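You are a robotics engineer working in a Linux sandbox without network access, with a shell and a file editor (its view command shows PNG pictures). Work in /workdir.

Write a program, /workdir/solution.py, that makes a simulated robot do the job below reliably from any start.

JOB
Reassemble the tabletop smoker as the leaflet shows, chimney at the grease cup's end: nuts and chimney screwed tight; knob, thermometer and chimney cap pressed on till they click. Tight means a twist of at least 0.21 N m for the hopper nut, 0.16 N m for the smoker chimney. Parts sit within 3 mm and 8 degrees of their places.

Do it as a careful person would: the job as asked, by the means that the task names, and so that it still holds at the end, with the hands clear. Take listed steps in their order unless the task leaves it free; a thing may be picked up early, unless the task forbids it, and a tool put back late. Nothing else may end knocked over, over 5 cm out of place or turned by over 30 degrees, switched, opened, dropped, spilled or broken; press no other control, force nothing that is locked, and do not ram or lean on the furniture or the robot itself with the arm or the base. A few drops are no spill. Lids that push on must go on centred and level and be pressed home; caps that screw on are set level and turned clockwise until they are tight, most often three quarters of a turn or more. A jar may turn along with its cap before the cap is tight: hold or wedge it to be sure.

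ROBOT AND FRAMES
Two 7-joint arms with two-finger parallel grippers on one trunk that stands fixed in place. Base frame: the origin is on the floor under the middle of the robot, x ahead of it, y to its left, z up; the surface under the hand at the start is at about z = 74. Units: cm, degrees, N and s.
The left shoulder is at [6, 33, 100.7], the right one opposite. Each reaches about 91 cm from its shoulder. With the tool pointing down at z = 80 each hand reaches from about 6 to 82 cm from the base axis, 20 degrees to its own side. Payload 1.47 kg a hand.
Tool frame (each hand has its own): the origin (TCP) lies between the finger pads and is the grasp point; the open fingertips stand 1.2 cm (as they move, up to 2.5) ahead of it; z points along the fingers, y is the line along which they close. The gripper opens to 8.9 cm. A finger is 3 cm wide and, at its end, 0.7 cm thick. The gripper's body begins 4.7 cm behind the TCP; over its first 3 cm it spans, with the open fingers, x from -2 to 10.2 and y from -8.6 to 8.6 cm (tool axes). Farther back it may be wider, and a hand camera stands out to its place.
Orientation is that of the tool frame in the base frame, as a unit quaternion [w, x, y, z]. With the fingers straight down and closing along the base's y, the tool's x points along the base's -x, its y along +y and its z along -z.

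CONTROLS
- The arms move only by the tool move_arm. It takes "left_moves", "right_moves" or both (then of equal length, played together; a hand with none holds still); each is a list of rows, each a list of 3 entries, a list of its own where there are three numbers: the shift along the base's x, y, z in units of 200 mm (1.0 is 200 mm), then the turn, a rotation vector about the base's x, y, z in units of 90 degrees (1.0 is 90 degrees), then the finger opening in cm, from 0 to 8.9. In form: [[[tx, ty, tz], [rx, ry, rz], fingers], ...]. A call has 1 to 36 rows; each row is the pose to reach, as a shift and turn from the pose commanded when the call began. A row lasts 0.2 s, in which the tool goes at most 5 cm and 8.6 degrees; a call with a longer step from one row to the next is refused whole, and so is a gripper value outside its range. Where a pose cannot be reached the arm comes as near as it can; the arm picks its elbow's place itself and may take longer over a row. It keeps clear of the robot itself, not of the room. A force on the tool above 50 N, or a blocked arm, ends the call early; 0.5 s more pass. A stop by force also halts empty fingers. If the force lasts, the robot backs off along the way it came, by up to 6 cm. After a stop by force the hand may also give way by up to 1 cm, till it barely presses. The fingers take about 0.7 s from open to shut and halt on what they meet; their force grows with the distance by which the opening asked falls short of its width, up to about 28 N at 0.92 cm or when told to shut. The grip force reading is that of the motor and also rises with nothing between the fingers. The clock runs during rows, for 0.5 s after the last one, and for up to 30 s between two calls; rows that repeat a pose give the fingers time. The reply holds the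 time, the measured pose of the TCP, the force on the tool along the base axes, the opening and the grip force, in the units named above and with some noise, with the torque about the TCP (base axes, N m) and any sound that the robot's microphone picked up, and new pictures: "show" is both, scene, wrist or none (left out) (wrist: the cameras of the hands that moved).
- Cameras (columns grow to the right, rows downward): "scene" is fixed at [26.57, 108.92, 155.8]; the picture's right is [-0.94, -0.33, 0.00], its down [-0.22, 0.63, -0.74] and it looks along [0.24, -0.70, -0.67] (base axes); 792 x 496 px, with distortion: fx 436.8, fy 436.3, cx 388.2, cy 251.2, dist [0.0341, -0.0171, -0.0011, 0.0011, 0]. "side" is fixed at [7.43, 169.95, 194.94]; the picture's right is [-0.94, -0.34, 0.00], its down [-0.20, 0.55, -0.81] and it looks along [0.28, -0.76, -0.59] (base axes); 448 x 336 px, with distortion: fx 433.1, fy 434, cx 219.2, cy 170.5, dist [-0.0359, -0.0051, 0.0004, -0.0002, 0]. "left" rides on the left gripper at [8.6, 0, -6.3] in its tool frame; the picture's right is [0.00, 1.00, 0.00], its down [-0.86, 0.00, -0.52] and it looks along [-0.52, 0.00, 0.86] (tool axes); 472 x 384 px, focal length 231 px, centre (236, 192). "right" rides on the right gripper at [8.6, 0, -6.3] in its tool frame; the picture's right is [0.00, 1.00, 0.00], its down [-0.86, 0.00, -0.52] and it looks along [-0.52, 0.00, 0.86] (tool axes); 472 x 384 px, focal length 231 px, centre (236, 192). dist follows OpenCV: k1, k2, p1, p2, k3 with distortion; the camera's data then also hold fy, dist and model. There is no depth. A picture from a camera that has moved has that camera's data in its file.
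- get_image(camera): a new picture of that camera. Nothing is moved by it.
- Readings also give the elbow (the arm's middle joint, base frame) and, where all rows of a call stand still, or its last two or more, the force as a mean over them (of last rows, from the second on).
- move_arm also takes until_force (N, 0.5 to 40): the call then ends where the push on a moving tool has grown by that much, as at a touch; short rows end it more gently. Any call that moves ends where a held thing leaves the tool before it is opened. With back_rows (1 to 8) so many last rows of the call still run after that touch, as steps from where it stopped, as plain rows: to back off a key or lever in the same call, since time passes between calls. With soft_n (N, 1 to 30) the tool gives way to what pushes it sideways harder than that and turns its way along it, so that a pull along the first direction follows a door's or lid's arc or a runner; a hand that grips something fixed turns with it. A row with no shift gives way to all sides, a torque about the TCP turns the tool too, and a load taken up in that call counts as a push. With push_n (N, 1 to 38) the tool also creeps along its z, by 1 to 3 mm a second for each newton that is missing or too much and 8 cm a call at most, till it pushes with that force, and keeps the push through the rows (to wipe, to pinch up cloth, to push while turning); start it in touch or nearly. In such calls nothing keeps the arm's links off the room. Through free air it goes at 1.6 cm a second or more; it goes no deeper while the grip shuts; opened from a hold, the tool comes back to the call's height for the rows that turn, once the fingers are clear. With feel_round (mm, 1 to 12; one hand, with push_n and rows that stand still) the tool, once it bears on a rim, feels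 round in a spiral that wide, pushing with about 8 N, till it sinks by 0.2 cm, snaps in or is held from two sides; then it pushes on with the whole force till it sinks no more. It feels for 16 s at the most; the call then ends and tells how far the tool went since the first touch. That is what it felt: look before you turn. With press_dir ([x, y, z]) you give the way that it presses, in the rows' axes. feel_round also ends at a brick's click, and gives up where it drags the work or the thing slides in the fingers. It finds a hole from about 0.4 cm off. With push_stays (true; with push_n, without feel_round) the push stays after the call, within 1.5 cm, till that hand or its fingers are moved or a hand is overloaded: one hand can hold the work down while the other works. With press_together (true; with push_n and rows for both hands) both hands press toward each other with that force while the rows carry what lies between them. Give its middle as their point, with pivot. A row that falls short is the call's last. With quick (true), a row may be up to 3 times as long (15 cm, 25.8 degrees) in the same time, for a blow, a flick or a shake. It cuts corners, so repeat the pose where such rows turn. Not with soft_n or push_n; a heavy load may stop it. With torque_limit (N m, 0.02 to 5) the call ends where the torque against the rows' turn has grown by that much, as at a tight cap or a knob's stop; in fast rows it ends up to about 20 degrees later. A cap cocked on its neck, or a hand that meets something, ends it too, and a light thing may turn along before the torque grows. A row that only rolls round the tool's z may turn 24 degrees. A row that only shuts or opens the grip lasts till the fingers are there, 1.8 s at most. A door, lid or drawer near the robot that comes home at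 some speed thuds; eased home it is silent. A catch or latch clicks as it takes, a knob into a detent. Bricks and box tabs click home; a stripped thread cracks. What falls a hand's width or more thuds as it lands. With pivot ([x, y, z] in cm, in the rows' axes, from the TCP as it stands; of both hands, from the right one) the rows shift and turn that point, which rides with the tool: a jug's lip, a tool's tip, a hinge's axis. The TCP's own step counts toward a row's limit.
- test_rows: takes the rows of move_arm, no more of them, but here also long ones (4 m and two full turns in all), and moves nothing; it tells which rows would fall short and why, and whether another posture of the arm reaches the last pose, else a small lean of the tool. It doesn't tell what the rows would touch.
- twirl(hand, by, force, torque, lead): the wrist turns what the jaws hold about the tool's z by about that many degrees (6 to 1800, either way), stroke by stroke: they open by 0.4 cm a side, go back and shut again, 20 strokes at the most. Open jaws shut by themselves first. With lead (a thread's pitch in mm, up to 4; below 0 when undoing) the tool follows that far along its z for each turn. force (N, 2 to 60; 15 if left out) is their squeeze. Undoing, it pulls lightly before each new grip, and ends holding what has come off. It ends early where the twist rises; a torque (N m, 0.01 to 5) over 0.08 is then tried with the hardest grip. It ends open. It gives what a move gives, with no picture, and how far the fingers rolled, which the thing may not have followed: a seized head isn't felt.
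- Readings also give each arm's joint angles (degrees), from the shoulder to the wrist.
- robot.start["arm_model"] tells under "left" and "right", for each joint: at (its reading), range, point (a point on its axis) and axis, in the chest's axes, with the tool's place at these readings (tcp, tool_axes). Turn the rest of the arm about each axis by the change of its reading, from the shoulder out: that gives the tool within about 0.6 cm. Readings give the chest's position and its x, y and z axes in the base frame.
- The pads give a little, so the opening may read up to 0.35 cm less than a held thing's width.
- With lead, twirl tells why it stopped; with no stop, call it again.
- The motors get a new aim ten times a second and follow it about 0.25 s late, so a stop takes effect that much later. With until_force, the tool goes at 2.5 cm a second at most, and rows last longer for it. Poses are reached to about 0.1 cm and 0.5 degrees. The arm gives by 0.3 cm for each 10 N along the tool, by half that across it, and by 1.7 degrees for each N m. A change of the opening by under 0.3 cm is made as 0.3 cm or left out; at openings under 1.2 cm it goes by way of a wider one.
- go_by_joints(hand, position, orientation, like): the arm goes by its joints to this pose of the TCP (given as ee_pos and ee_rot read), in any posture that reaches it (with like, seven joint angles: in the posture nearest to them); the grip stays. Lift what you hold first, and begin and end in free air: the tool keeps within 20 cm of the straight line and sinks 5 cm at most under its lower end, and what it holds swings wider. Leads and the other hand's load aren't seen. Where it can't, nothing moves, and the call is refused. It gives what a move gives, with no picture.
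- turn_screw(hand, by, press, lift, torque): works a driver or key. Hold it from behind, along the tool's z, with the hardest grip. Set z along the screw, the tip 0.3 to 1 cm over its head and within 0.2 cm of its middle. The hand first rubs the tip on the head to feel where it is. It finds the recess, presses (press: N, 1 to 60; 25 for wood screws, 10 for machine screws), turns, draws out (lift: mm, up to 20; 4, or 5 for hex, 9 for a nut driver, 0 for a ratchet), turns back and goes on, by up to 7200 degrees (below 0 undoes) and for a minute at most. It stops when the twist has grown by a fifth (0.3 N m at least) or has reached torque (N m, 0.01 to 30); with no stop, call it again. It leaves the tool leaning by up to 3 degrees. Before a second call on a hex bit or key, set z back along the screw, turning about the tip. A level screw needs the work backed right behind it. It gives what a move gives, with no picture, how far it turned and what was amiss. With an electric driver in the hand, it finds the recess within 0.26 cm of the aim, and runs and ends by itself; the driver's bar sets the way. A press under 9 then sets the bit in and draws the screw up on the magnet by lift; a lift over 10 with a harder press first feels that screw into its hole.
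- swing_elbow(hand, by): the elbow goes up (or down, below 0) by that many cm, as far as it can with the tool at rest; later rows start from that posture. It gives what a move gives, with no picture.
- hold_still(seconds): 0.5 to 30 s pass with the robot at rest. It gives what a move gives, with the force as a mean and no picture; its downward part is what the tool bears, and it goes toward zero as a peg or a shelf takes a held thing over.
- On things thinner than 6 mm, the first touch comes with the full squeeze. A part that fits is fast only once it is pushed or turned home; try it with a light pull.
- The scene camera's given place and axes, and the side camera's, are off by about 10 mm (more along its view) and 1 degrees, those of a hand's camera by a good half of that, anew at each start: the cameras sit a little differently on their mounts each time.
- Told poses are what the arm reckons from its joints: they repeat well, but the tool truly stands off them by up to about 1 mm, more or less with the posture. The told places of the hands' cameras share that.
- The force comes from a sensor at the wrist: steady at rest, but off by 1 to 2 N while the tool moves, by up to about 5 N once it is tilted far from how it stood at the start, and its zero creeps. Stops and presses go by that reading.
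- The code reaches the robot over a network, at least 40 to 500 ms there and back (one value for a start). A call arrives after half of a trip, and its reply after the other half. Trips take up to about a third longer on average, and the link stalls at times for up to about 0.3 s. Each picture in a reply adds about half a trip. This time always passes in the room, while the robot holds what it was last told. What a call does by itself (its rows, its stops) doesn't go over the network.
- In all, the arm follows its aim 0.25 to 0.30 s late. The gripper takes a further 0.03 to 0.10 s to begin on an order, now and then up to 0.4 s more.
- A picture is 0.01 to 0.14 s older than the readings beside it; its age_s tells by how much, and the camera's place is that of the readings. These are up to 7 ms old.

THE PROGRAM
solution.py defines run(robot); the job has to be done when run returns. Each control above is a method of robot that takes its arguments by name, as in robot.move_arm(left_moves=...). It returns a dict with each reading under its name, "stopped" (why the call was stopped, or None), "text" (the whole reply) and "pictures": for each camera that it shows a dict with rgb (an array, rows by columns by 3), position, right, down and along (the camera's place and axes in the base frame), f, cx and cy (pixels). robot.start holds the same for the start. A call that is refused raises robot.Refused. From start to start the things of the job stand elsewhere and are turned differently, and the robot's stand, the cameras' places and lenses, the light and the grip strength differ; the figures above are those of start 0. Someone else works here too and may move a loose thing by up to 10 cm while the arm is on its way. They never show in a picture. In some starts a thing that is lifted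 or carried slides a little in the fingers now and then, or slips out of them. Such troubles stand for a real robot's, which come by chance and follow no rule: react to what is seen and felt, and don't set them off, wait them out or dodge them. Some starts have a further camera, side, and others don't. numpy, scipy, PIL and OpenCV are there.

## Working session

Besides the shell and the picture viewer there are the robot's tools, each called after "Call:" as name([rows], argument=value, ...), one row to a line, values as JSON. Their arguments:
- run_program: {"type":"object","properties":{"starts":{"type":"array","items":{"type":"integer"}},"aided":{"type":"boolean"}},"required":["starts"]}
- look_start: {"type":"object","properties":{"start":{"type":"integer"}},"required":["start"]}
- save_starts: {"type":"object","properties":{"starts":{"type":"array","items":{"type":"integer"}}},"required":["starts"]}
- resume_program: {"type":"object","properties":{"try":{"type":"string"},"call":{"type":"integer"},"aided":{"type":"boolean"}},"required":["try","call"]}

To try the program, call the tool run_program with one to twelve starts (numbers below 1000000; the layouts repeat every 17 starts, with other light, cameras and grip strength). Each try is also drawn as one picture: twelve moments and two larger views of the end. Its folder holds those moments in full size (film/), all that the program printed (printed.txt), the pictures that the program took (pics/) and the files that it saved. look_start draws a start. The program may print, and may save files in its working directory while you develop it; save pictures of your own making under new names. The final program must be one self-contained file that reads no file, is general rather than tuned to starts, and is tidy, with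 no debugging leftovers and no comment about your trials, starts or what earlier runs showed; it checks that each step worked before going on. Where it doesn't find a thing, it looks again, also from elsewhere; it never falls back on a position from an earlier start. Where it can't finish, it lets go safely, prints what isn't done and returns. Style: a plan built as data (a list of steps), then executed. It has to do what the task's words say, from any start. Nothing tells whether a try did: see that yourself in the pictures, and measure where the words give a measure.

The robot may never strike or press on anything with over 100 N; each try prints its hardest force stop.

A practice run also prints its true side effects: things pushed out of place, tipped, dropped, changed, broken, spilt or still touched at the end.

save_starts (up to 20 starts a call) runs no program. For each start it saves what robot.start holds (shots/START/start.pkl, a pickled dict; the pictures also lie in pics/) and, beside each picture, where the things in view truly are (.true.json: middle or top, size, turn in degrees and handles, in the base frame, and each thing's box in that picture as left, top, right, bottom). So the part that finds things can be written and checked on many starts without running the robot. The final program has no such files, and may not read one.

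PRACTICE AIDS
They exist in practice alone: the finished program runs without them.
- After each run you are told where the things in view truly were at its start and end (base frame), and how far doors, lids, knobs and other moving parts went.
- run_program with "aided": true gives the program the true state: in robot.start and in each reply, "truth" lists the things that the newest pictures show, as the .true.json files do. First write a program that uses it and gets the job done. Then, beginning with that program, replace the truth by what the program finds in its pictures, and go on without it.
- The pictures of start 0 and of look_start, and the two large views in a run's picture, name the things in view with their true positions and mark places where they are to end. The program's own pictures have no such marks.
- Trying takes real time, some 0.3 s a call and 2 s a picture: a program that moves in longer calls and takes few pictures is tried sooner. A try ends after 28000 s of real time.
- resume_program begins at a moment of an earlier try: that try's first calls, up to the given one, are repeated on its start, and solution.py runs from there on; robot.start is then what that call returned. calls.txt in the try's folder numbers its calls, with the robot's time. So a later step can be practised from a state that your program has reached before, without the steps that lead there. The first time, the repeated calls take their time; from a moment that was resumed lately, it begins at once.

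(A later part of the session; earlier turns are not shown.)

Call:
run_program(starts=[34,36,37,39,40,41,42,45,46,47,49,50])

```text
start 34: the program ran to its end; ended at 876 s after 434 calls; force stops 0; side effects: mini nut is still touched; picture: runs/014_start34/film.png
truly, at the start (base frame, cm): pellet auger middle [47.4, -35.0, 75.2], turned 153.0 degrees; auger motor middle [38.9, 5.6, 76.3], turned -162.0 degrees; draft fan middle [34.5, 31.6, 76.8], turned -61.0 degrees; small pellet hopper middle [55.1, -21.6, 78.5], turned -97.0 degrees; hopper guard middle [60.6, -43.6, 75.2], turned 112.0 degrees; hopper cover middle [40.2, -46.1, 75.5], turned 168.0 degrees; fire pot middle [35.1, 40.3, 75.8], turned -143.0 degrees; burn plate middle [37.4, 24.5, 76.0], turned -95.0 degrees; heat baffle middle [36.5, 51.9, 77.1], turned -176.0 degrees; small drip pan middle [53.0, 56.6, 74.9], turned -86.0 degrees; half grate middle [78.4, -22.4, 75.2], turned -89.0 degrees; half grate middle [84.3, -40.6, 75.2], turned -60.0 degrees; grease cup middle [43.5, 14.3, 76.4], turned 67.0 degrees; smoker hood middle [87.6, 59.6, 79.5], turned 59.0 degrees; control knob middle [51.9, -45.6, 74.9], turned 175.0 degrees; hopper nut middle [38.8, -26.6, 74.7], turned -100.0 degrees
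truly, at the end (base frame, cm): pellet auger middle [60.1, -0.6, 79.9], turned 90.0 degrees; auger motor middle [60.1, -9.2, 83.3], turned 90.0 degrees; draft fan middle [68.1, -9.3, 83.8], turned 90.0 degrees; small pellet hopper middle [60.0, -0.6, 85.9], turned -90.0 degrees; hopper guard middle [60.6, -43.6, 75.2], turned 112.0 degrees; hopper cover middle [40.2, -46.1, 75.5], turned 168.0 degrees; fire pot middle [35.1, 40.3, 75.8], turned -143.0 degrees; burn plate middle [37.4, 24.5, 76.0], turned -95.0 degrees; heat baffle middle [36.5, 51.9, 77.1], turned -176.0 degrees; small drip pan middle [53.0, 56.6, 74.9], turned -86.0 degrees; half grate middle [78.4, -22.4, 75.2], turned -89.0 degrees; half grate middle [84.3, -40.6, 75.2], turned -60.0 degrees; grease cup middle [43.5, 14.3, 76.4], turned 67.0 degrees; smoker hood middle [87.6, 59.6, 79.5], turned 59.0 degrees; control knob middle [52.7, -9.3, 81.9], turned -135.0 degrees; hopper nut middle [38.8, -26.6, 74.7], turned -100.0 degrees
Trying again: the fan lies askew.
Trying again: the fan does not go into its place.
Trying again: the fan lies askew.
GAVE UP fan the fan lies askew
Stopped: row 1 steps farther than a row can; nothing moved. Not fitted: nut, nut, guard, cover, cup, pot, plate, baffle, pan, grate, grate, hood, thermometer, chimney, cap.
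real 1364 cpu 68

start 36: the program ran to its end; ended at 612 s after 337 calls; force stops 0; side effects: mini nut is still touched; picture: runs/014_start36/film.png
truly, at the start (base frame, cm): pellet auger middle [46.0, -10.7, 75.6], turned 1.0 degrees; auger motor middle [49.6, -2.3, 76.3], turned 27.0 degrees; draft fan middle [44.0, -22.2, 76.8], turned -77.0 degrees; small pellet hopper middle [58.6, -21.5, 78.5], turned -94.0 degrees; hopper guard middle [65.5, -40.0, 75.2], turned 118.0 degrees; hopper cover middle [44.2, -37.9, 75.5], turned 99.0 degrees; fire pot middle [47.2, 32.9, 75.8], turned 73.0 degrees; burn plate middle [37.8, 12.7, 76.0], turned 72.0 degrees; heat baffle middle [44.8, 47.7, 77.1], turned 85.0 degrees; small drip pan middle [62.8, 55.2, 74.9], turned -79.0 degrees; half grate middle [80.9, -23.6, 75.2], turned -90.0 degrees; half grate middle [85.1, -42.6, 75.2], turned 5.0 degrees; grease cup middle [47.2, 24.2, 76.4], turned -173.0 degrees; smoker hood middle [93.1, 52.4, 79.5], turned -162.0 degrees; control knob middle [42.7, 4.8, 74.9], turned 53.0 degrees; hopper nut middle [38.4, -21.1, 74.7], turned -3.0 degrees
truly, at the end (base frame, cm): pellet auger middle [46.0, -10.7, 75.6], turned 1.0 degrees; auger motor middle [65.0, -9.3, 83.3], turned 90.0 degrees; draft fan middle [73.2, -9.2, 83.8], turned -89.0 degrees; small pellet hopper middle [65.1, -0.4, 85.9], turned -90.0 degrees; hopper guard middle [65.5, -40.0, 75.2], turned 118.0 degrees; hopper cover middle [44.2, -37.9, 75.5], turned 99.0 degrees; fire pot middle [47.2, 32.9, 75.8], turned 73.0 degrees; burn plate middle [37.8, 12.7, 76.0], turned 72.0 degrees; heat baffle middle [44.8, 47.7, 77.1], turned 85.0 degrees; small drip pan middle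 [62.8, 55.2, 74.9], turned -79.0 degrees; half grate middle [80.9, -23.6, 75.2], turned -90.0 degrees; half grate middle [85.1, -42.6, 75.2], turned 5.0 degrees; grease cup middle [47.2, 24.2, 76.4], turned -173.0 degrees; smoker hood middle [93.1, 52.4, 79.5], turned -162.0 degrees; control knob middle [57.7, -9.3, 81.9], turned 63.0 degrees; hopper nut middle [38.4, -21.1, 74.7], turned -3.0 degrees
Trying again: the fingers met something on their way down to the thermometer.
Trying again: the fingers met something on their way down to the thermometer.
Trying again: the fingers met something on their way down to the thermometer.
GAVE UP thermometer the fingers met something on their way down to the thermometer
Trying again: the fan lies askew.
Trying again: no arm can bring the auger to its place.
Trying again: no arm can bring the auger to its place.
Trying again: no arm can bring the auger to its place.
GAVE UP auger no arm can bring the auger to its place
Stopped: row 1 steps farther than a row can; nothing moved. Not fitted: nut, nut, guard, cover, cup, pot, plate, baffle, pan, grate, grate, hood, thermometer, chimney, cap.
real 960 cpu 40

start 37: the program ran to its end; ended at 523 s after 271 calls; force stops 0; side effects: mini nut is still touched; picture: runs/014_start37/film.png
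truly, at the start (base frame, cm): pellet auger middle [44.2, -19.3, 75.6], turned -20.0 degrees; auger motor middle [39.8, 9.3, 76.3], turned -150.0 degrees; draft fan middle [47.3, -7.8, 76.8], turned 153.0 degrees; small pellet hopper middle [59.9, -32.7, 78.5], turned -98.0 degrees; hopper guard middle [63.0, -48.5, 75.2], turned -79.0 degrees; hopper cover middle [46.6, -56.4, 75.5], turned -8.0 degrees; fire pot middle [46.4, 31.0, 75.8], turned -110.0 degrees; burn plate middle [42.8, 18.9, 76.0], turned 113.0 degrees; heat baffle middle [60.5, 36.3, 77.1], turned 85.0 degrees; small drip pan middle [62.8, 57.1, 74.9], turned -89.0 degrees; half grate middle [89.9, -30.9, 75.2], turned -74.0 degrees; half grate middle [84.5, -52.0, 75.2], turned -45.0 degrees; grease cup middle [50.1, 10.3, 76.4], turned 81.0 degrees; smoker hood middle [92.7, 46.8, 79.5], turned -157.0 degrees; control knob middle [41.2, -46.0, 74.9], turned -90.0 degrees; hopper nut middle [44.8, -33.9, 74.7], turned -14.0 degrees
truly, at the end (base frame, cm): pellet auger middle [43.3, -20.9, 75.6], turned -4.0 degrees; auger motor middle [65.0, -19.3, 83.3], turned -90.0 degrees; draft fan middle [73.3, -19.4, 83.8], turned -90.0 degrees; small pellet hopper middle [65.0, -10.6, 85.9], turned -90.0 degrees; hopper guard middle [63.0, -48.5, 75.2], turned -79.0 degrees; hopper cover middle [46.6, -56.4, 75.5], turned -8.0 degrees; fire pot middle [46.4, 31.0, 75.8], turned -110.0 degrees; burn plate middle [42.8, 18.9, 76.0], turned 113.0 degrees; heat baffle middle [60.5, 36.3, 77.1], turned 85.0 degrees; small drip pan middle [62.8, 57.1, 74.9], turned -89.0 degrees; half grate middle [89.9, -30.9, 75.2], turned -74.0 degrees; half grate middle [84.5, -52.0, 75.2], turned -45.0 degrees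; grease cup middle [50.1, 10.3, 76.4], turned 81.0 degrees; smoker hood middle [92.7, 46.8, 79.5], turned -157.0 degrees; control knob middle [57.7, -19.3, 81.9], turned -62.0 degrees; hopper nut middle [30.8, -57.6, 101.5], turned -104.0 degrees
Trying again: the fingers met something on their way down to the thermometer.
Trying again: the fingers met something on their way down to the thermometer.
Trying again: the fingers met something on their way down to the thermometer.
GAVE UP thermometer the fingers met something on their way down to the thermometer
Trying again: the auger slipped out of the fingers.
Trying again: the fingers met something on their way down to the auger.
Trying again: the fingers met something on their way down to the auger.
GAVE UP auger the fingers met something on their way down to the auger
Stopped: row 1 steps farther than a row can; nothing moved. Not fitted: nut, nut, guard, cover, cup, pot, plate, baffle, pan, grate, grate, hood, thermometer, chimney, cap.
real 779 cpu 72

start 39: the program ran to its end; ended at 868 s after 419 calls; force stops 0; side effects: none; picture: runs/014_start39/film.png
truly, at the start (base frame, cm): pellet auger middle [31.6, -7.5, 75.5], turned 57.0 degrees; auger motor middle [33.6, 9.4, 76.3], turned -74.0 degrees; draft fan middle [26.1, 7.0, 76.8], turned 100.0 degrees; small pellet hopper middle [42.9, -21.8, 78.5], turned -86.0 degrees; hopper guard middle [53.0, -41.8, 75.2], turned -84.0 degrees; hopper cover middle [30.7, -38.1, 75.5], turned 129.0 degrees; fire pot middle [27.5, 34.6, 75.8], turned -51.0 degrees; burn plate middle [22.9, 17.4, 76.0], turned -90.0 degrees; heat baffle middle [28.3, 50.7, 77.1], turned -90.0 degrees; small drip pan middle [47.9, 57.4, 74.9], turned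 -92.0 degrees; half grate middle [66.3, -23.3, 75.2], turned -101.0 degrees; half grate middle [75.1, -42.8, 75.2], turned -59.0 degrees; grease cup middle [33.4, 24.1, 76.4], turned -88.0 degrees; smoker hood middle [74.5, 57.9, 79.5], turned 47.0 degrees; control knob middle [43.0, -33.8, 74.9], turned -142.0 degrees; hopper nut middle [22.6, -11.5, 74.7], turned 174.0 degrees
truly, at the end (base frame, cm): pellet auger middle [49.9, -0.6, 79.9], turned -90.0 degrees; auger motor middle [50.0, -9.4, 83.3], turned -90.0 degrees; draft fan middle [58.2, -9.3, 83.8], turned 90.0 degrees; small pellet hopper middle [49.9, -0.5, 85.9], turned -90.0 degrees; hopper guard middle [53.0, -41.8, 75.2], turned -84.0 degrees; hopper cover middle [30.7, -38.1, 75.5], turned 129.0 degrees; fire pot middle [27.5, 34.6, 75.8], turned -51.0 degrees; burn plate middle [22.9, 17.4, 76.0], turned -90.0 degrees; heat baffle middle [28.3, 50.7, 77.1], turned -90.0 degrees; small drip pan middle [47.9, 57.4, 74.9], turned -92.0 degrees; half grate middle [66.3, -23.3, 75.2], turned -101.0 degrees; half grate middle [75.1, -42.8, 75.2], turned -59.0 degrees; grease cup middle [33.4, 24.1, 76.4], turned -88.0 degrees; smoker hood middle [74.5, 57.9, 79.5], turned 47.0 degrees; control knob middle [42.7, -9.3, 81.9], turned -46.0 degrees; hopper nut middle [40.8, -0.5, 89.9], turned -164.0 degrees
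Trying again: the fan lies askew.
Trying again: the fan lies askew.
Trying again: the fingers did not close on the motor.
Stopped: row 1 steps farther than a row can; nothing moved. Not fitted: nut, guard, cover, cup, pot, plate, baffle, pan, grate, grate, hood, thermometer, chimney, cap.
real 1372 cpu 54

start 40: the program ran to its end; ended at 417 s after 179 calls; force stops 0; side effects: none; picture: runs/014_start40/film.png
truly, at the start (base frame, cm): pellet auger middle [33.7, -6.9, 75.2], turned -22.0 degrees; auger motor middle [38.1, 3.1, 76.3], turned -70.0 degrees; draft fan middle [39.4, 17.3, 76.8], turned 111.0 degrees; small pellet hopper middle [48.2, -30.9, 78.5], turned -95.0 degrees; hopper guard middle [52.8, -50.5, 75.2], turned -81.0 degrees; hopper cover middle [41.0, -46.7, 75.5], turned -92.0 degrees; fire pot middle [36.7, 28.3, 75.8], turned -61.0 degrees; burn plate middle [28.2, 11.5, 76.0], turned -24.0 degrees; heat baffle middle [35.5, 40.1, 77.1], turned -89.0 degrees; small drip pan middle [53.4, 44.7, 74.9], turned -87.0 degrees; half grate middle [71.2, -32.5, 75.2], turned -90.0 degrees; half grate middle [72.0, -50.7, 75.2], turned 124.0 degrees; grease cup middle [35.0, 10.5, 76.4], turned -90.0 degrees; smoker hood middle [79.6, 51.3, 79.5], turned 160.0 degrees; control knob middle [35.5, -56.3, 74.9], turned 10.0 degrees; hopper nut middle [30.1, -43.5, 74.7], turned -88.0 degrees
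truly, at the end (base frame, cm): pellet auger middle [33.7, -6.9, 75.2], turned -22.0 degrees; auger motor middle [55.0, -19.3, 83.3], turned -90.0 degrees; draft fan middle [63.2, -19.3, 83.8], turned 90.0 degrees; small pellet hopper middle [55.1, -10.4, 85.9], turned -90.0 degrees; hopper guard middle [52.8, -50.5, 75.2], turned -81.0 degrees; hopper cover middle [41.0, -46.7, 75.5], turned -92.0 degrees; fire pot middle [36.7, 28.3, 75.8], turned -61.0 degrees; burn plate middle [28.2, 11.5, 76.0], turned -24.0 degrees; heat baffle middle [35.5, 40.1, 77.1], turned -89.0 degrees; small drip pan middle [53.4, 44.7, 74.9], turned -87.0 degrees; half grate middle [71.2, -32.5, 75.2], turned -90.0 degrees; half grate middle [72.0, -50.7, 75.2], turned 124.0 degrees; grease cup middle [35.0, 10.5, 76.4], turned -90.0 degrees; smoker hood middle [79.6, 51.3, 79.5], turned 160.0 degrees; control knob middle [47.7, -19.3, 81.9], turned 58.0 degrees; hopper nut middle [30.1, -43.5, 74.7], turned -88.0 degrees
Trying again: no arm can bring the auger to its place.
Trying again: no arm can bring the auger to its place.
Trying again: no arm can bring the auger to its place.
GAVE UP auger no arm can bring the auger to its place
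Stopped: row 1 steps farther than a row can; nothing moved. Not fitted: nut, nut, guard, cover, cup, pot, plate, baffle, pan, grate, grate, hood, thermometer, chimney, cap.
real 689 cpu 77

start 41: the program ran to its end; ended at 753 s after 342 calls; force stops 0; side effects: none; picture: runs/014_start41/film.png
truly, at the start (base frame, cm): pellet auger middle [33.5, -13.5, 76.0], turned -90.0 degrees; auger motor middle [35.9, 2.6, 76.3], turned -43.0 degrees; draft fan middle [39.0, 32.4, 76.8], turned -19.0 degrees; small pellet hopper middle [49.7, -26.6, 78.5], turned -97.0 degrees; hopper guard middle [56.9, -51.1, 75.2], turned -135.0 degrees; hopper cover middle [44.4, -42.7, 75.5], turned -89.0 degrees; fire pot middle [29.5, 28.8, 75.8], turned 48.0 degrees; burn plate middle [39.9, -13.6, 76.0], turned 95.0 degrees; heat baffle middle [34.9, 42.0, 77.1], turned -91.0 degrees; small drip pan middle [54.6, 52.7, 74.9], turned -88.0 degrees; half grate middle [76.3, -28.2, 75.2], turned -97.0 degrees; half grate middle [82.4, -47.7, 75.2], turned -19.0 degrees; grease cup middle [37.4, 15.7, 76.4], turned 157.0 degrees; smoker hood middle [80.1, 47.9, 79.5], turned -177.0 degrees; control knob middle [38.1, -52.5, 74.9], turned -78.0 degrees; hopper nut middle [29.8, -22.3, 74.7], turned 133.0 degrees
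truly, at the end (base frame, cm): pellet auger middle [33.5, -13.5, 76.0], turned -90.0 degrees; auger motor middle [55.0, -14.4, 83.3], turned -90.0 degrees; draft fan middle [63.2, -14.4, 83.8], turned -90.0 degrees; small pellet hopper middle [55.0, -5.5, 85.9], turned -90.0 degrees; hopper guard middle [56.9, -51.1, 75.2], turned -135.0 degrees; hopper cover middle [44.4, -42.7, 75.5], turned -89.0 degrees; fire pot middle [29.5, 28.8, 75.8], turned 48.0 degrees; burn plate middle [39.9, -13.6, 76.0], turned 95.0 degrees; heat baffle middle [34.9, 42.0, 77.1], turned -91.0 degrees; small drip pan middle [54.6, 52.7, 74.9], turned -88.0 degrees; half grate middle [76.3, -28.2, 75.2], turned -97.0 degrees; half grate middle [82.4, -47.7, 75.2], turned -19.0 degrees; grease cup middle [37.4, 15.7, 76.4], turned 157.0 degrees; smoker hood middle [80.1, 47.9, 79.5], turned -177.0 degrees; control knob middle [47.7, -14.3, 81.9], turned -9.0 degrees; hopper nut middle [29.8, -22.3, 74.7], turned 133.0 degrees
Trying again: the fan lies askew.
Trying again: the fan lies askew.
Trying again: the fan lies askew.
GAVE UP fan the fan lies askew
Trying again: no arm can bring the auger to its place.
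Trying again: no arm can bring the auger to its place.
Trying again: no arm can bring the auger to its place.
GAVE UP auger no arm can bring the auger to its place
Stopped: row 1 steps farther than a row can; nothing moved. Not fitted: nut, nut, guard, cover, cup, pot, plate, baffle, pan, grate, grate, hood, thermometer, chimney, cap.
real 1173 cpu 78

start 42: the program ran to its end; ended at 782 s after 394 calls; force stops 0; side effects: none; picture: runs/014_start42/film.png
truly, at the start (base frame, cm): pellet auger middle [35.1, -10.7, 75.5], turned 175.0 degrees; auger motor middle [37.8, 1.0, 76.3], turned -56.0 degrees; draft fan middle [44.6, -17.4, 76.8], turned -11.0 degrees; small pellet hopper middle [53.5, -27.0, 78.5], turned -90.0 degrees; hopper guard middle [61.6, -40.8, 75.2], turned 89.0 degrees; hopper cover middle [49.4, -41.5, 75.5], turned -65.0 degrees; fire pot middle [40.8, 29.8, 75.8], turned 94.0 degrees; burn plate middle [31.3, 14.6, 76.0], turned 71.0 degrees; heat baffle middle [39.1, 44.0, 77.1], turned 14.0 degrees; small drip pan middle [57.7, 50.3, 74.9], turned -82.0 degrees; half grate middle [77.6, -26.7, 75.2], turned -94.0 degrees; half grate middle [80.1, -46.0, 75.2], turned -40.0 degrees; grease cup middle [39.7, 20.6, 76.4], turned -107.0 degrees; smoker hood middle [84.2, 49.8, 79.5], turned -173.0 degrees; control knob middle [50.0, -55.4, 74.9], turned -96.0 degrees; hopper nut middle [35.1, -27.0, 74.7], turned -42.0 degrees
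truly, at the end (base frame, cm): pellet auger middle [60.1, -5.5, 79.9], turned 90.0 degrees; auger motor middle [60.0, -14.3, 83.3], turned -90.0 degrees; draft fan middle [41.8, -32.7, 76.8], turned 167.0 degrees; small pellet hopper middle [59.9, -5.5, 85.9], turned -90.0 degrees; hopper guard middle [61.6, -40.8, 75.2], turned 89.0 degrees; hopper cover middle [49.4, -41.5, 75.5], turned -65.0 degrees; fire pot middle [40.8, 29.8, 75.8], turned 94.0 degrees; burn plate middle [31.3, 14.6, 76.0], turned 71.0 degrees; heat baffle middle [39.1, 44.0, 77.1], turned 14.0 degrees; small drip pan middle [57.7, 50.3, 74.9], turned -82.0 degrees; half grate middle [77.6, -26.7, 75.2], turned -94.0 degrees; half grate middle [80.1, -46.0, 75.2], turned -40.0 degrees; grease cup middle [39.7, 20.6, 76.4], turned -107.0 degrees; smoker hood middle [84.2, 49.8, 79.5], turned -173.0 degrees; control knob middle [52.7, -14.3, 81.9], turned -45.0 degrees; hopper nut middle [35.1, -27.0, 74.7], turned -42.0 degrees
Trying again: the fingers met something on their way down to the thermometer.
Trying again: the fingers met something on their way down to the thermometer.
Trying again: the fingers met something on their way down to the thermometer.
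GAVE UP thermometer the fingers met something on their way down to the thermometer
Trying again: the fan lies askew.
Trying again: the fan does not go into its place.
Trying again: the fingers met something on their way down to the fan.
GAVE UP fan no arm can bring the fan to its place
Stopped: row 1 steps farther than a row can; nothing moved. Not fitted: nut, nut, guard, cover, cup, pot, plate, baffle, pan, grate, grate, hood, thermometer, chimney, cap.
real 1182 cpu 67

start 45: the program ran to its end; ended at 2411 s after 1066 calls; force stops 0; side effects: mini flue is still touched; picture: runs/014_start45/film.png
truly, at the start (base frame, cm): pellet auger middle [32.4, -9.7, 75.2], turned 70.0 degrees; auger motor middle [43.2, -0.8, 76.3], turned 93.0 degrees; draft fan middle [31.6, 4.4, 76.8], turned -104.0 degrees; small pellet hopper middle [52.8, -30.3, 78.5], turned -91.0 degrees; hopper guard middle [61.1, -54.5, 75.2], turned -68.0 degrees; hopper cover middle [46.9, -50.5, 75.5], turned -86.0 degrees; fire pot middle [39.3, 25.9, 75.8], turned 160.0 degrees; burn plate middle [37.8, 16.6, 76.0], turned 62.0 degrees; heat baffle middle [36.9, 39.5, 77.1], turned -91.0 degrees; small drip pan middle [58.0, 43.2, 74.9], turned -90.0 degrees; half grate middle [74.8, -34.8, 75.2], turned -88.0 degrees; half grate middle [80.7, -51.1, 75.2], turned -92.0 degrees; grease cup middle [39.8, 7.3, 76.4], turned -14.0 degrees; smoker hood middle [83.5, 50.5, 79.5], turned -55.0 degrees; control knob middle [43.5, -11.4, 74.9], turned 123.0 degrees; hopper nut middle [37.7, -30.0, 74.7], turned -130.0 degrees
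truly, at the end (base frame, cm): pellet auger middle [60.0, -10.5, 79.9], turned -90.0 degrees; auger motor middle [60.0, -19.2, 83.3], turned 90.0 degrees; draft fan middle [68.2, -19.3, 83.8], turned 90.0 degrees; small pellet hopper middle [59.9, -10.5, 85.9], turned -90.0 degrees; hopper guard middle [59.9, -10.6, 88.7], turned -90.0 degrees; hopper cover middle [60.0, -10.6, 91.4], turned -89.0 degrees; fire pot middle [60.0, 8.9, 78.8], turned 110.0 degrees; burn plate middle [59.9, 8.8, 79.4], turned 12.0 degrees; heat baffle middle [59.9, 8.8, 80.1], turned -90.0 degrees; small drip pan middle [59.8, 9.0, 84.5], turned 90.0 degrees; half grate middle [59.9, 3.2, 86.8], turned -90.0 degrees; half grate middle [60.0, 15.8, 86.8], turned -90.0 degrees; grease cup middle [60.0, 25.8, 79.2], turned -64.0 degrees; smoker hood middle [31.6, 58.1, 90.6], turned -151.0 degrees; control knob middle [52.7, -19.3, 81.9], turned 178.0 degrees; hopper nut middle [50.8, -10.5, 89.2], turned -123.0 degrees
Trying again: the nut slipped out of the fingers.
Trying again: the nut does not get tight.
Trying again: the nut does not get tight.
GAVE UP nut the nut does not get tight
Trying again: the baffle does not go into its place.
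Trying again: the pan slipped out of the fingers.
Trying again: no arm can bring the pan to its place.
Trying again: no arm can bring the pan to its place.
GAVE UP pan no arm can bring the pan to its place
Trying again: the grate lies askew.
Trying again: the grate lies askew.
Trying again: the chimney is not where it was.
Stopped: row 1 steps farther than a row can; nothing moved. Not fitted: chimney, cap.
real 4288 cpu 146

start 46: the program ran to its end; ended at 385 s after 187 calls; force stops 0; side effects: mini nut is still touched; picture: runs/014_start46/film.png
truly, at the start (base frame, cm): pellet auger middle [43.8, 12.9, 75.2], turned -98.0 degrees; auger motor middle [53.2, 13.4, 76.3], turned -154.0 degrees; draft fan middle [53.0, 5.5, 76.8], turned -103.0 degrees; small pellet hopper middle [65.6, -21.9, 78.5], turned -90.0 degrees; hopper guard middle [74.2, -40.4, 75.2], turned -69.0 degrees; hopper cover middle [58.0, -42.0, 75.5], turned 103.0 degrees; fire pot middle [54.1, 34.7, 75.8], turned -72.0 degrees; burn plate middle [44.4, 33.2, 76.0], turned 1.0 degrees; heat baffle middle [60.7, 74.9, 77.1], turned -178.0 degrees; small drip pan middle [62.1, 55.0, 74.9], turned -94.0 degrees; half grate middle [90.1, -22.0, 75.2], turned -90.0 degrees; half grate middle [91.3, -41.0, 75.2], turned 70.0 degrees; grease cup middle [52.6, 26.7, 76.4], turned -109.0 degrees; smoker hood middle [89.1, 57.5, 79.5], turned -74.0 degrees; control knob middle [45.2, -42.4, 74.9], turned -119.0 degrees; hopper nut middle [46.0, -23.4, 74.7], turned 144.0 degrees
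truly, at the end (base frame, cm): pellet auger middle [70.0, -0.5, 79.9], turned -90.0 degrees; auger motor middle [70.1, -9.4, 83.3], turned -90.0 degrees; draft fan middle [53.0, 5.5, 76.8], turned -103.0 degrees; small pellet hopper middle [69.9, -0.5, 85.9], turned -90.0 degrees; hopper guard middle [74.2, -40.4, 75.2], turned -69.0 degrees; hopper cover middle [58.0, -42.0, 75.5], turned 103.0 degrees; fire pot middle [54.1, 34.7, 75.8], turned -72.0 degrees; burn plate middle [44.4, 33.2, 76.0], turned 1.0 degrees; heat baffle middle [60.7, 74.9, 77.1], turned -178.0 degrees; small drip pan middle [62.1, 55.0, 74.9], turned -94.0 degrees; half grate middle [90.1, -22.0, 75.2], turned -90.0 degrees; half grate middle [91.3, -41.0, 75.2], turned 70.0 degrees; grease cup middle [52.6, 26.7, 76.4], turned -109.0 degrees; smoker hood middle [89.1, 57.5, 79.5], turned -74.0 degrees; control knob middle [62.7, -9.3, 81.9], turned -69.0 degrees; hopper nut middle [46.0, -23.4, 74.7], turned 144.0 degrees
Trying again: no arm can bring the fan to its place.
Trying again: no arm can bring the fan to its place.
Trying again: no arm can bring the fan to its place.
GAVE UP fan no arm can bring the fan to its place
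Stopped: row 1 steps farther than a row can; nothing moved. Not fitted: nut, nut, guard, cover, cup, pot, plate, baffle, pan, grate, grate, hood, thermometer, chimney, cap.
real 573 cpu 34

start 47: the program ran to its end; ended at 948 s after 455 calls; force stops 0; side effects: none; picture: runs/014_start47/film.png
truly, at the start (base frame, cm): pellet auger middle [26.1, -14.3, 75.7], turned 174.0 degrees; auger motor middle [25.2, 9.0, 76.3], turned -98.0 degrees; draft fan middle [23.0, 21.3, 76.8], turned 58.0 degrees; small pellet hopper middle [42.0, -23.0, 78.5], turned -90.0 degrees; hopper guard middle [54.6, -38.1, 75.2], turned -167.0 degrees; hopper cover middle [39.2, -41.0, 75.5], turned -113.0 degrees; fire pot middle [22.7, 39.1, 75.8], turned 163.0 degrees; burn plate middle [28.9, 28.9, 76.0], turned 102.0 degrees; heat baffle middle [28.6, 54.1, 77.1], turned -78.0 degrees; small drip pan middle [46.4, 58.7, 74.9], turned -95.0 degrees; half grate middle [71.3, -20.5, 75.2], turned -180.0 degrees; half grate middle [75.4, -42.2, 75.2], turned 173.0 degrees; grease cup middle [34.1, 12.9, 76.4], turned -88.0 degrees; smoker hood middle [77.9, 56.6, 79.5], turned 37.0 degrees; control knob middle [28.4, -48.3, 74.9], turned -49.0 degrees; hopper nut middle [23.8, -21.3, 74.7], turned 166.0 degrees
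truly, at the end (base frame, cm): pellet auger middle [26.2, -14.2, 75.7], turned 171.0 degrees; auger motor middle [50.1, -9.3, 83.3], turned -90.0 degrees; draft fan middle [58.2, -9.4, 83.8], turned 90.0 degrees; small pellet hopper middle [50.1, -0.4, 85.9], turned -90.0 degrees; hopper guard middle [54.6, -38.1, 75.2], turned -167.0 degrees; hopper cover middle [39.2, -41.0, 75.5], turned -113.0 degrees; fire pot middle [22.7, 39.1, 75.8], turned 163.0 degrees; burn plate middle [28.9, 28.9, 76.0], turned 102.0 degrees; heat baffle middle [28.6, 54.1, 77.1], turned -78.0 degrees; small drip pan middle [46.4, 58.7, 74.9], turned -95.0 degrees; half grate middle [71.3, -20.5, 75.2], turned -180.0 degrees; half grate middle [75.4, -42.2, 75.2], turned 173.0 degrees; grease cup middle [34.1, 12.9, 76.4], turned -88.0 degrees; smoker hood middle [77.9, 56.6, 79.5], turned 37.0 degrees; control knob middle [42.7, -9.3, 81.9], turned -19.0 degrees; hopper nut middle [59.2, -0.5, 89.2], turned 135.0 degrees
Trying again: the knob slipped out of the fingers.
Trying again: the fan does not go into its place.
Trying again: the fingers did not close on the auger.
Trying again: the fingers did not close on the auger.
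Trying again: the fingers did not close on the auger.
GAVE UP auger the fingers did not close on the auger
Stopped: row 1 steps farther than a row can; nothing moved. Not fitted: nut, guard, cover, cup, pot, plate, baffle, pan, grate, grate, hood, thermometer, chimney, cap.
real 1440 cpu 52

start 49: the program ran to its end; ended at 423 s after 191 calls; force stops 0; side effects: none; picture: runs/014_start49/film.png
truly, at the start (base frame, cm): pellet auger middle [32.3, -19.9, 75.6], turned -133.0 degrees; auger motor middle [36.4, 18.9, 76.3], turned 64.0 degrees; draft fan middle [39.7, 2.6, 76.8], turned 171.0 degrees; small pellet hopper middle [50.1, -30.7, 78.5], turned -91.0 degrees; hopper guard middle [54.4, -47.9, 75.2], turned -87.0 degrees; hopper cover middle [38.8, -47.1, 75.5], turned 145.0 degrees; fire pot middle [37.2, 33.4, 75.8], turned 25.0 degrees; burn plate middle [39.0, -5.3, 76.0], turned 128.0 degrees; heat baffle middle [39.3, 48.9, 77.1], turned -89.0 degrees; small drip pan middle [59.0, 54.8, 74.9], turned -90.0 degrees; half grate middle [72.6, -37.0, 75.2], turned -104.0 degrees; half grate middle [76.0, -55.4, 75.2], turned 87.0 degrees; grease cup middle [31.6, 4.5, 76.4], turned 29.0 degrees; smoker hood middle [84.4, 42.5, 79.5], turned -60.0 degrees; control knob middle [31.9, -58.1, 74.9], turned -118.0 degrees; hopper nut middle [29.1, -31.0, 74.7], turned 100.0 degrees
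truly, at the end (base frame, cm): pellet auger middle [55.1, -10.6, 79.9], turned 90.0 degrees; auger motor middle [55.0, -19.3, 83.3], turned 90.0 degrees; draft fan middle [36.5, -2.3, 75.3], turned 152.0 degrees; small pellet hopper middle [55.1, -10.5, 85.9], turned -90.0 degrees; hopper guard middle [54.4, -47.9, 75.2], turned -87.0 degrees; hopper cover middle [38.8, -47.1, 75.5], turned 145.0 degrees; fire pot middle [37.2, 33.4, 75.8], turned 25.0 degrees; burn plate middle [38.9, -5.3, 76.0], turned 128.0 degrees; heat baffle middle [39.3, 48.9, 77.1], turned -89.0 degrees; small drip pan middle [59.0, 54.8, 74.9], turned -90.0 degrees; half grate middle [72.6, -37.0, 75.2], turned -104.0 degrees; half grate middle [76.0, -55.4, 75.2], turned 87.0 degrees; grease cup middle [29.6, 5.0, 76.4], turned 29.0 degrees; smoker hood middle [84.4, 42.5, 79.5], turned -60.0 degrees; control knob middle [47.7, -19.3, 81.9], turned -68.0 degrees; hopper nut middle [29.1, -31.0, 74.7], turned 100.0 degrees
Trying again: the fan slipped out of the fingers.
Trying again: no arm can bring the fan to its place.
Trying again: no arm can bring the fan to its place.
GAVE UP fan no arm can bring the fan to its place
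Stopped: row 1 steps farther than a row can; nothing moved. Not fitted: nut, nut, guard, cover, cup, pot, plate, baffle, pan, grate, grate, hood, thermometer, chimney, cap.
real 632 cpu 33

start 50: the program ran to its end; ended at 860 s after 410 calls; force stops 0; side effects: mini nut is still touched; picture: runs/014_start50/film.png
truly, at the start (base frame, cm): pellet auger middle [43.5, -23.5, 76.0], turned -90.0 degrees; auger motor middle [43.5, -9.8, 76.3], turned -39.0 degrees; draft fan middle [40.0, 15.3, 76.8], turned -155.0 degrees; small pellet hopper middle [59.9, -38.7, 78.5], turned -89.0 degrees; hopper guard middle [67.4, -55.2, 75.2], turned -68.0 degrees; hopper cover middle [51.0, -55.5, 75.5], turned -171.0 degrees; fire pot middle [48.6, 22.1, 75.8], turned 24.0 degrees; burn plate middle [39.1, 3.7, 76.0], turned 169.0 degrees; heat baffle middle [43.8, 36.0, 77.1], turned -91.0 degrees; small drip pan middle [60.0, 41.0, 74.9], turned -90.0 degrees; half grate middle [92.8, -38.1, 75.2], turned -118.0 degrees; half grate middle [86.5, -58.6, 75.2], turned 110.0 degrees; grease cup middle [48.0, 12.6, 76.4], turned -42.0 degrees; smoker hood middle [87.3, 45.1, 79.5], turned 39.0 degrees; control knob middle [38.3, -61.0, 74.9], turned 37.0 degrees; hopper nut middle [42.4, -36.3, 74.7], turned -78.0 degrees
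truly, at the end (base frame, cm): pellet auger middle [65.0, -15.5, 79.9], turned 90.0 degrees; auger motor middle [64.9, -24.3, 83.3], turned -90.0 degrees; draft fan middle [73.3, -24.2, 83.8], turned -90.0 degrees; small pellet hopper middle [65.0, -15.4, 85.9], turned -90.0 degrees; hopper guard middle [67.4, -55.2, 75.2], turned -68.0 degrees; hopper cover middle [51.0, -55.5, 75.5], turned -171.0 degrees; fire pot middle [48.6, 22.1, 75.8], turned 24.0 degrees; burn plate middle [39.1, 3.7, 76.0], turned 169.0 degrees; heat baffle middle [43.8, 36.0, 77.1], turned -91.0 degrees; small drip pan middle [60.0, 41.0, 74.9], turned -90.0 degrees; half grate middle [84.1, -39.0, 75.2], turned -40.0 degrees; half grate middle [86.5, -58.6, 75.2], turned 110.0 degrees; grease cup middle [48.0, 12.6, 76.4], turned -42.0 degrees; smoker hood middle [87.3, 45.1, 79.5], turned 39.0 degrees; control knob middle [57.7, -24.3, 81.9], turned 87.0 degrees; hopper nut middle [31.1, -57.8, 101.6], turned -152.0 degrees
Trying again: the fan lies askew.
Trying again: the fan does not go into its place.
Trying again: the auger is not where it was.
Stopped: row 1 steps farther than a row can; nothing moved. Not fitted: nut, nut, guard, cover, cup, pot, plate, baffle, pan, grate, grate, hood, thermometer, chimney, cap.
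real 1323 cpu 114
```

```bash
cd /workdir; for s in 34 39 45; do grep -B6 REFUSED runs/014_start$s/log.txt | head -8 | cut -c1-420; echo; done
```

```text
# SCREW nut right span 100 tilt 35 high 0.78
426 [1346] move_arm {'right_moves': 5, 'quick': True} time_s: 862.0 | ee_pos: [69.15, -0.84, 95.15] | wrist_force: [-0.2, 0.4, 0.1] | wrist_torque: [-0.06, 0.02, -0.04] | opening: 4.51 | gripper_force: 0.1 | joint angles: [-3.7, 40.8, 33.5, 78.1, 11.4, 48.5, -66.7]
427 [1348] move_arm {'right_moves': 4} time_s: 864.4 | ee_pos: [69.05, -0.91, 95.29] | wrist_force: [-0.4, 0.3, -0.1] | mean force: [-0.65, 0.43, -0.06] | wrist_torque: [-0.02, -0.02, -0.07] | opening: 3.6 | gripper_force: 0.1 | joint angles: [-3.9, 40.5, 33.6, 78.3, 11.5, 48.5, -66.7]
428 [1350] move_arm {'right_moves': 7, 'until_force': 7} time_s: 866.6 | ee_pos: [69.17, -0.93, 92.36] | wrist_force: [-0.5, 0.2, 0.1] | wrist_torque: [-0.03, -0.03, -0.07] | opening: 3.6 | gripper_force: 0.1 | joint angles: [-4.4, 42.3, 33.9, 80.9, 12.0, 44.5, -68.9]
429 [1352] move_arm {'right_moves': 3} time_s: 867.9 | ee_pos: [69.16, -0.94, 92.37] | wrist_force: [-0.6, 0.2, -0.1] | mean force: [-0.53, 0.23, -0.06] | wrist_torque: [-0.01, -0.05, -0.08] | opening: 3.6 | gripper_force: 0.2 | joint angles: [-4.4, 42.3, 33.9, 80.9, 12.0, 44.5, -68.9]
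430 [1354] move_arm {'right_moves': 5, 'quick': True} time_s: 869.8 | ee_pos: [69.13, -0.83, 92.37] | wrist_force: [-0.9, 0.6, 0.2] | mean force: [-0.63, 0.64, 0.1] | wrist_torque: [-0.07, -0.04, -0.09] | opening: 2.88 | gripper_force: 27.9 | joint angles: [-4.1, 42.6, 33.7, 80.2, 11.8, 45.2, -68.4]
431 move_arm REFUSED row 1 steps farther than a row can; nothing moved

412 [1350] move_arm {'right_moves': 15, 'torque_limit': 0.14} time_s: 851.8 | ee_pos: [40.71, -0.44, 92.06] | wrist_force: [4.0, 2.7, 1.0] | wrist_torque: [-0.06, -0.04, 0.03] | opening: 2.88 | gripper_force: 27.5 | joint angles: [32.6, 3.8, 10.9, 120.7, -1.3, 55.1, 94.3]
# STROKE 0 True 170 [3.7 2.1 1.7] 0.03 z 0.84 [0. 0.]
413 [1354] move_arm {'right_moves': 12, 'quick': True} time_s: 855.1 | ee_pos: [40.81, -0.55, 91.77] | wrist_force: [5.2, 3.9, -0.6] | mean force: [3.54, 2.77, -0.79] | wrist_torque: [-0.07, -0.02, 0.01] | opening: 2.8 | gripper_force: 28.5 | joint angles: [25.9, 3.9, 17.5, 121.1, -1.8, 54.5, -75.4]
414 [1362] move_arm {'right_moves': 15, 'torque_limit': 0.14} time_s: 858.9 | ee_pos: [40.71, -0.43, 91.73] | wrist_force: [7.4, 7.0, -0.5] | wrist_torque: [-0.14, 0.08, 0.03] | opening: 2.8 | gripper_force: 27.8 | joint angles: [30.4, 3.8, 13.0, 121.2, -1.0, 54.4, 93.7]
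# STROKE 1 True 170 [7.1 6.4 0.2] 0.03 z 0.78 [0.03 0.01]
415 [1366] move_arm {'right_moves': 12, 'quick': True} time_s: 862.2 | ee_pos: [40.78, -0.55, 92.09] | wrist_force: [4.7, 3.1, -0.8] | mean force: [3.29, 2.23, -0.87] | wrist_torque: [-0.06, -0.02, 0.02] | opening: 2.88 | gripper_force: 27.6 | joint angles: [24.3, 3.7, 19.1, 120.9, -1.7, 55.0, -75.7]
416 move_arm REFUSED row 1 steps farther than a row can; nothing moved

1058 [4223] move_arm {'left_moves': 14, 'torque_limit': 0.14} time_s: 2392.9 | ee_pos: [61.09, 18.36, 100.51] | wrist_force: [-0.4, 1.1, 2.5] | wrist_torque: [0.14, -0.18, 0.01] | opening: 3.56 | gripper_force: 27.9 | joint angles: [-139.3, -21.1, 148.1, 86.7, 11.4, 75.3, -82.5]
# STROKE 0 True 160 [1.  2.3 2.3] 0.00 z 0.76 [0. 0.]
1059 [4231] move_arm {'left_moves': 12, 'quick': True} time_s: 2396.1 | ee_pos: [61.01, 18.18, 100.34] | wrist_force: [-1.1, -1.1, -0.1] | mean force: [-1.26, -1.08, -0.11] | wrist_torque: [0.15, -0.22, 0.05] | opening: 3.56 | gripper_force: 28.1 | joint angles: [-120.5, -29.0, 121.7, 86.5, 25.0, 78.1, 69.7]
1060 [4249] move_arm {'left_moves': 14, 'torque_limit': 0.14} time_s: 2399.6 | ee_pos: [61.24, 18.48, 100.27] | wrist_force: [-0.8, 3.5, 0.1] | wrist_torque: [0.16, -0.13, 0.04] | opening: 3.56 | gripper_force: 28.4 | joint angles: [-137.5, -22.0, 145.5, 86.5, 12.4, 75.4, -83.3]
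# STROKE 1 True 160 [ 0.6  4.7 -0.1] 0.03 z 0.68 [0.01 0.02]
1061 [4258] move_arm {'left_moves': 12, 'quick': True} time_s: 2402.9 | ee_pos: [61.11, 18.04, 100.46] | wrist_force: [-1.2, -1.3, 0.0] | mean force: [-1.44, -1.11, 0.02] | wrist_torque: [0.12, -0.24, 0.05] | opening: 3.61 | gripper_force: 28.0 | joint angles: [-121.2, -29.3, 122.3, 85.6, 24.8, 78.7, 69.9]
1062 move_arm REFUSED row 1 steps farther than a row can; nothing moved
```

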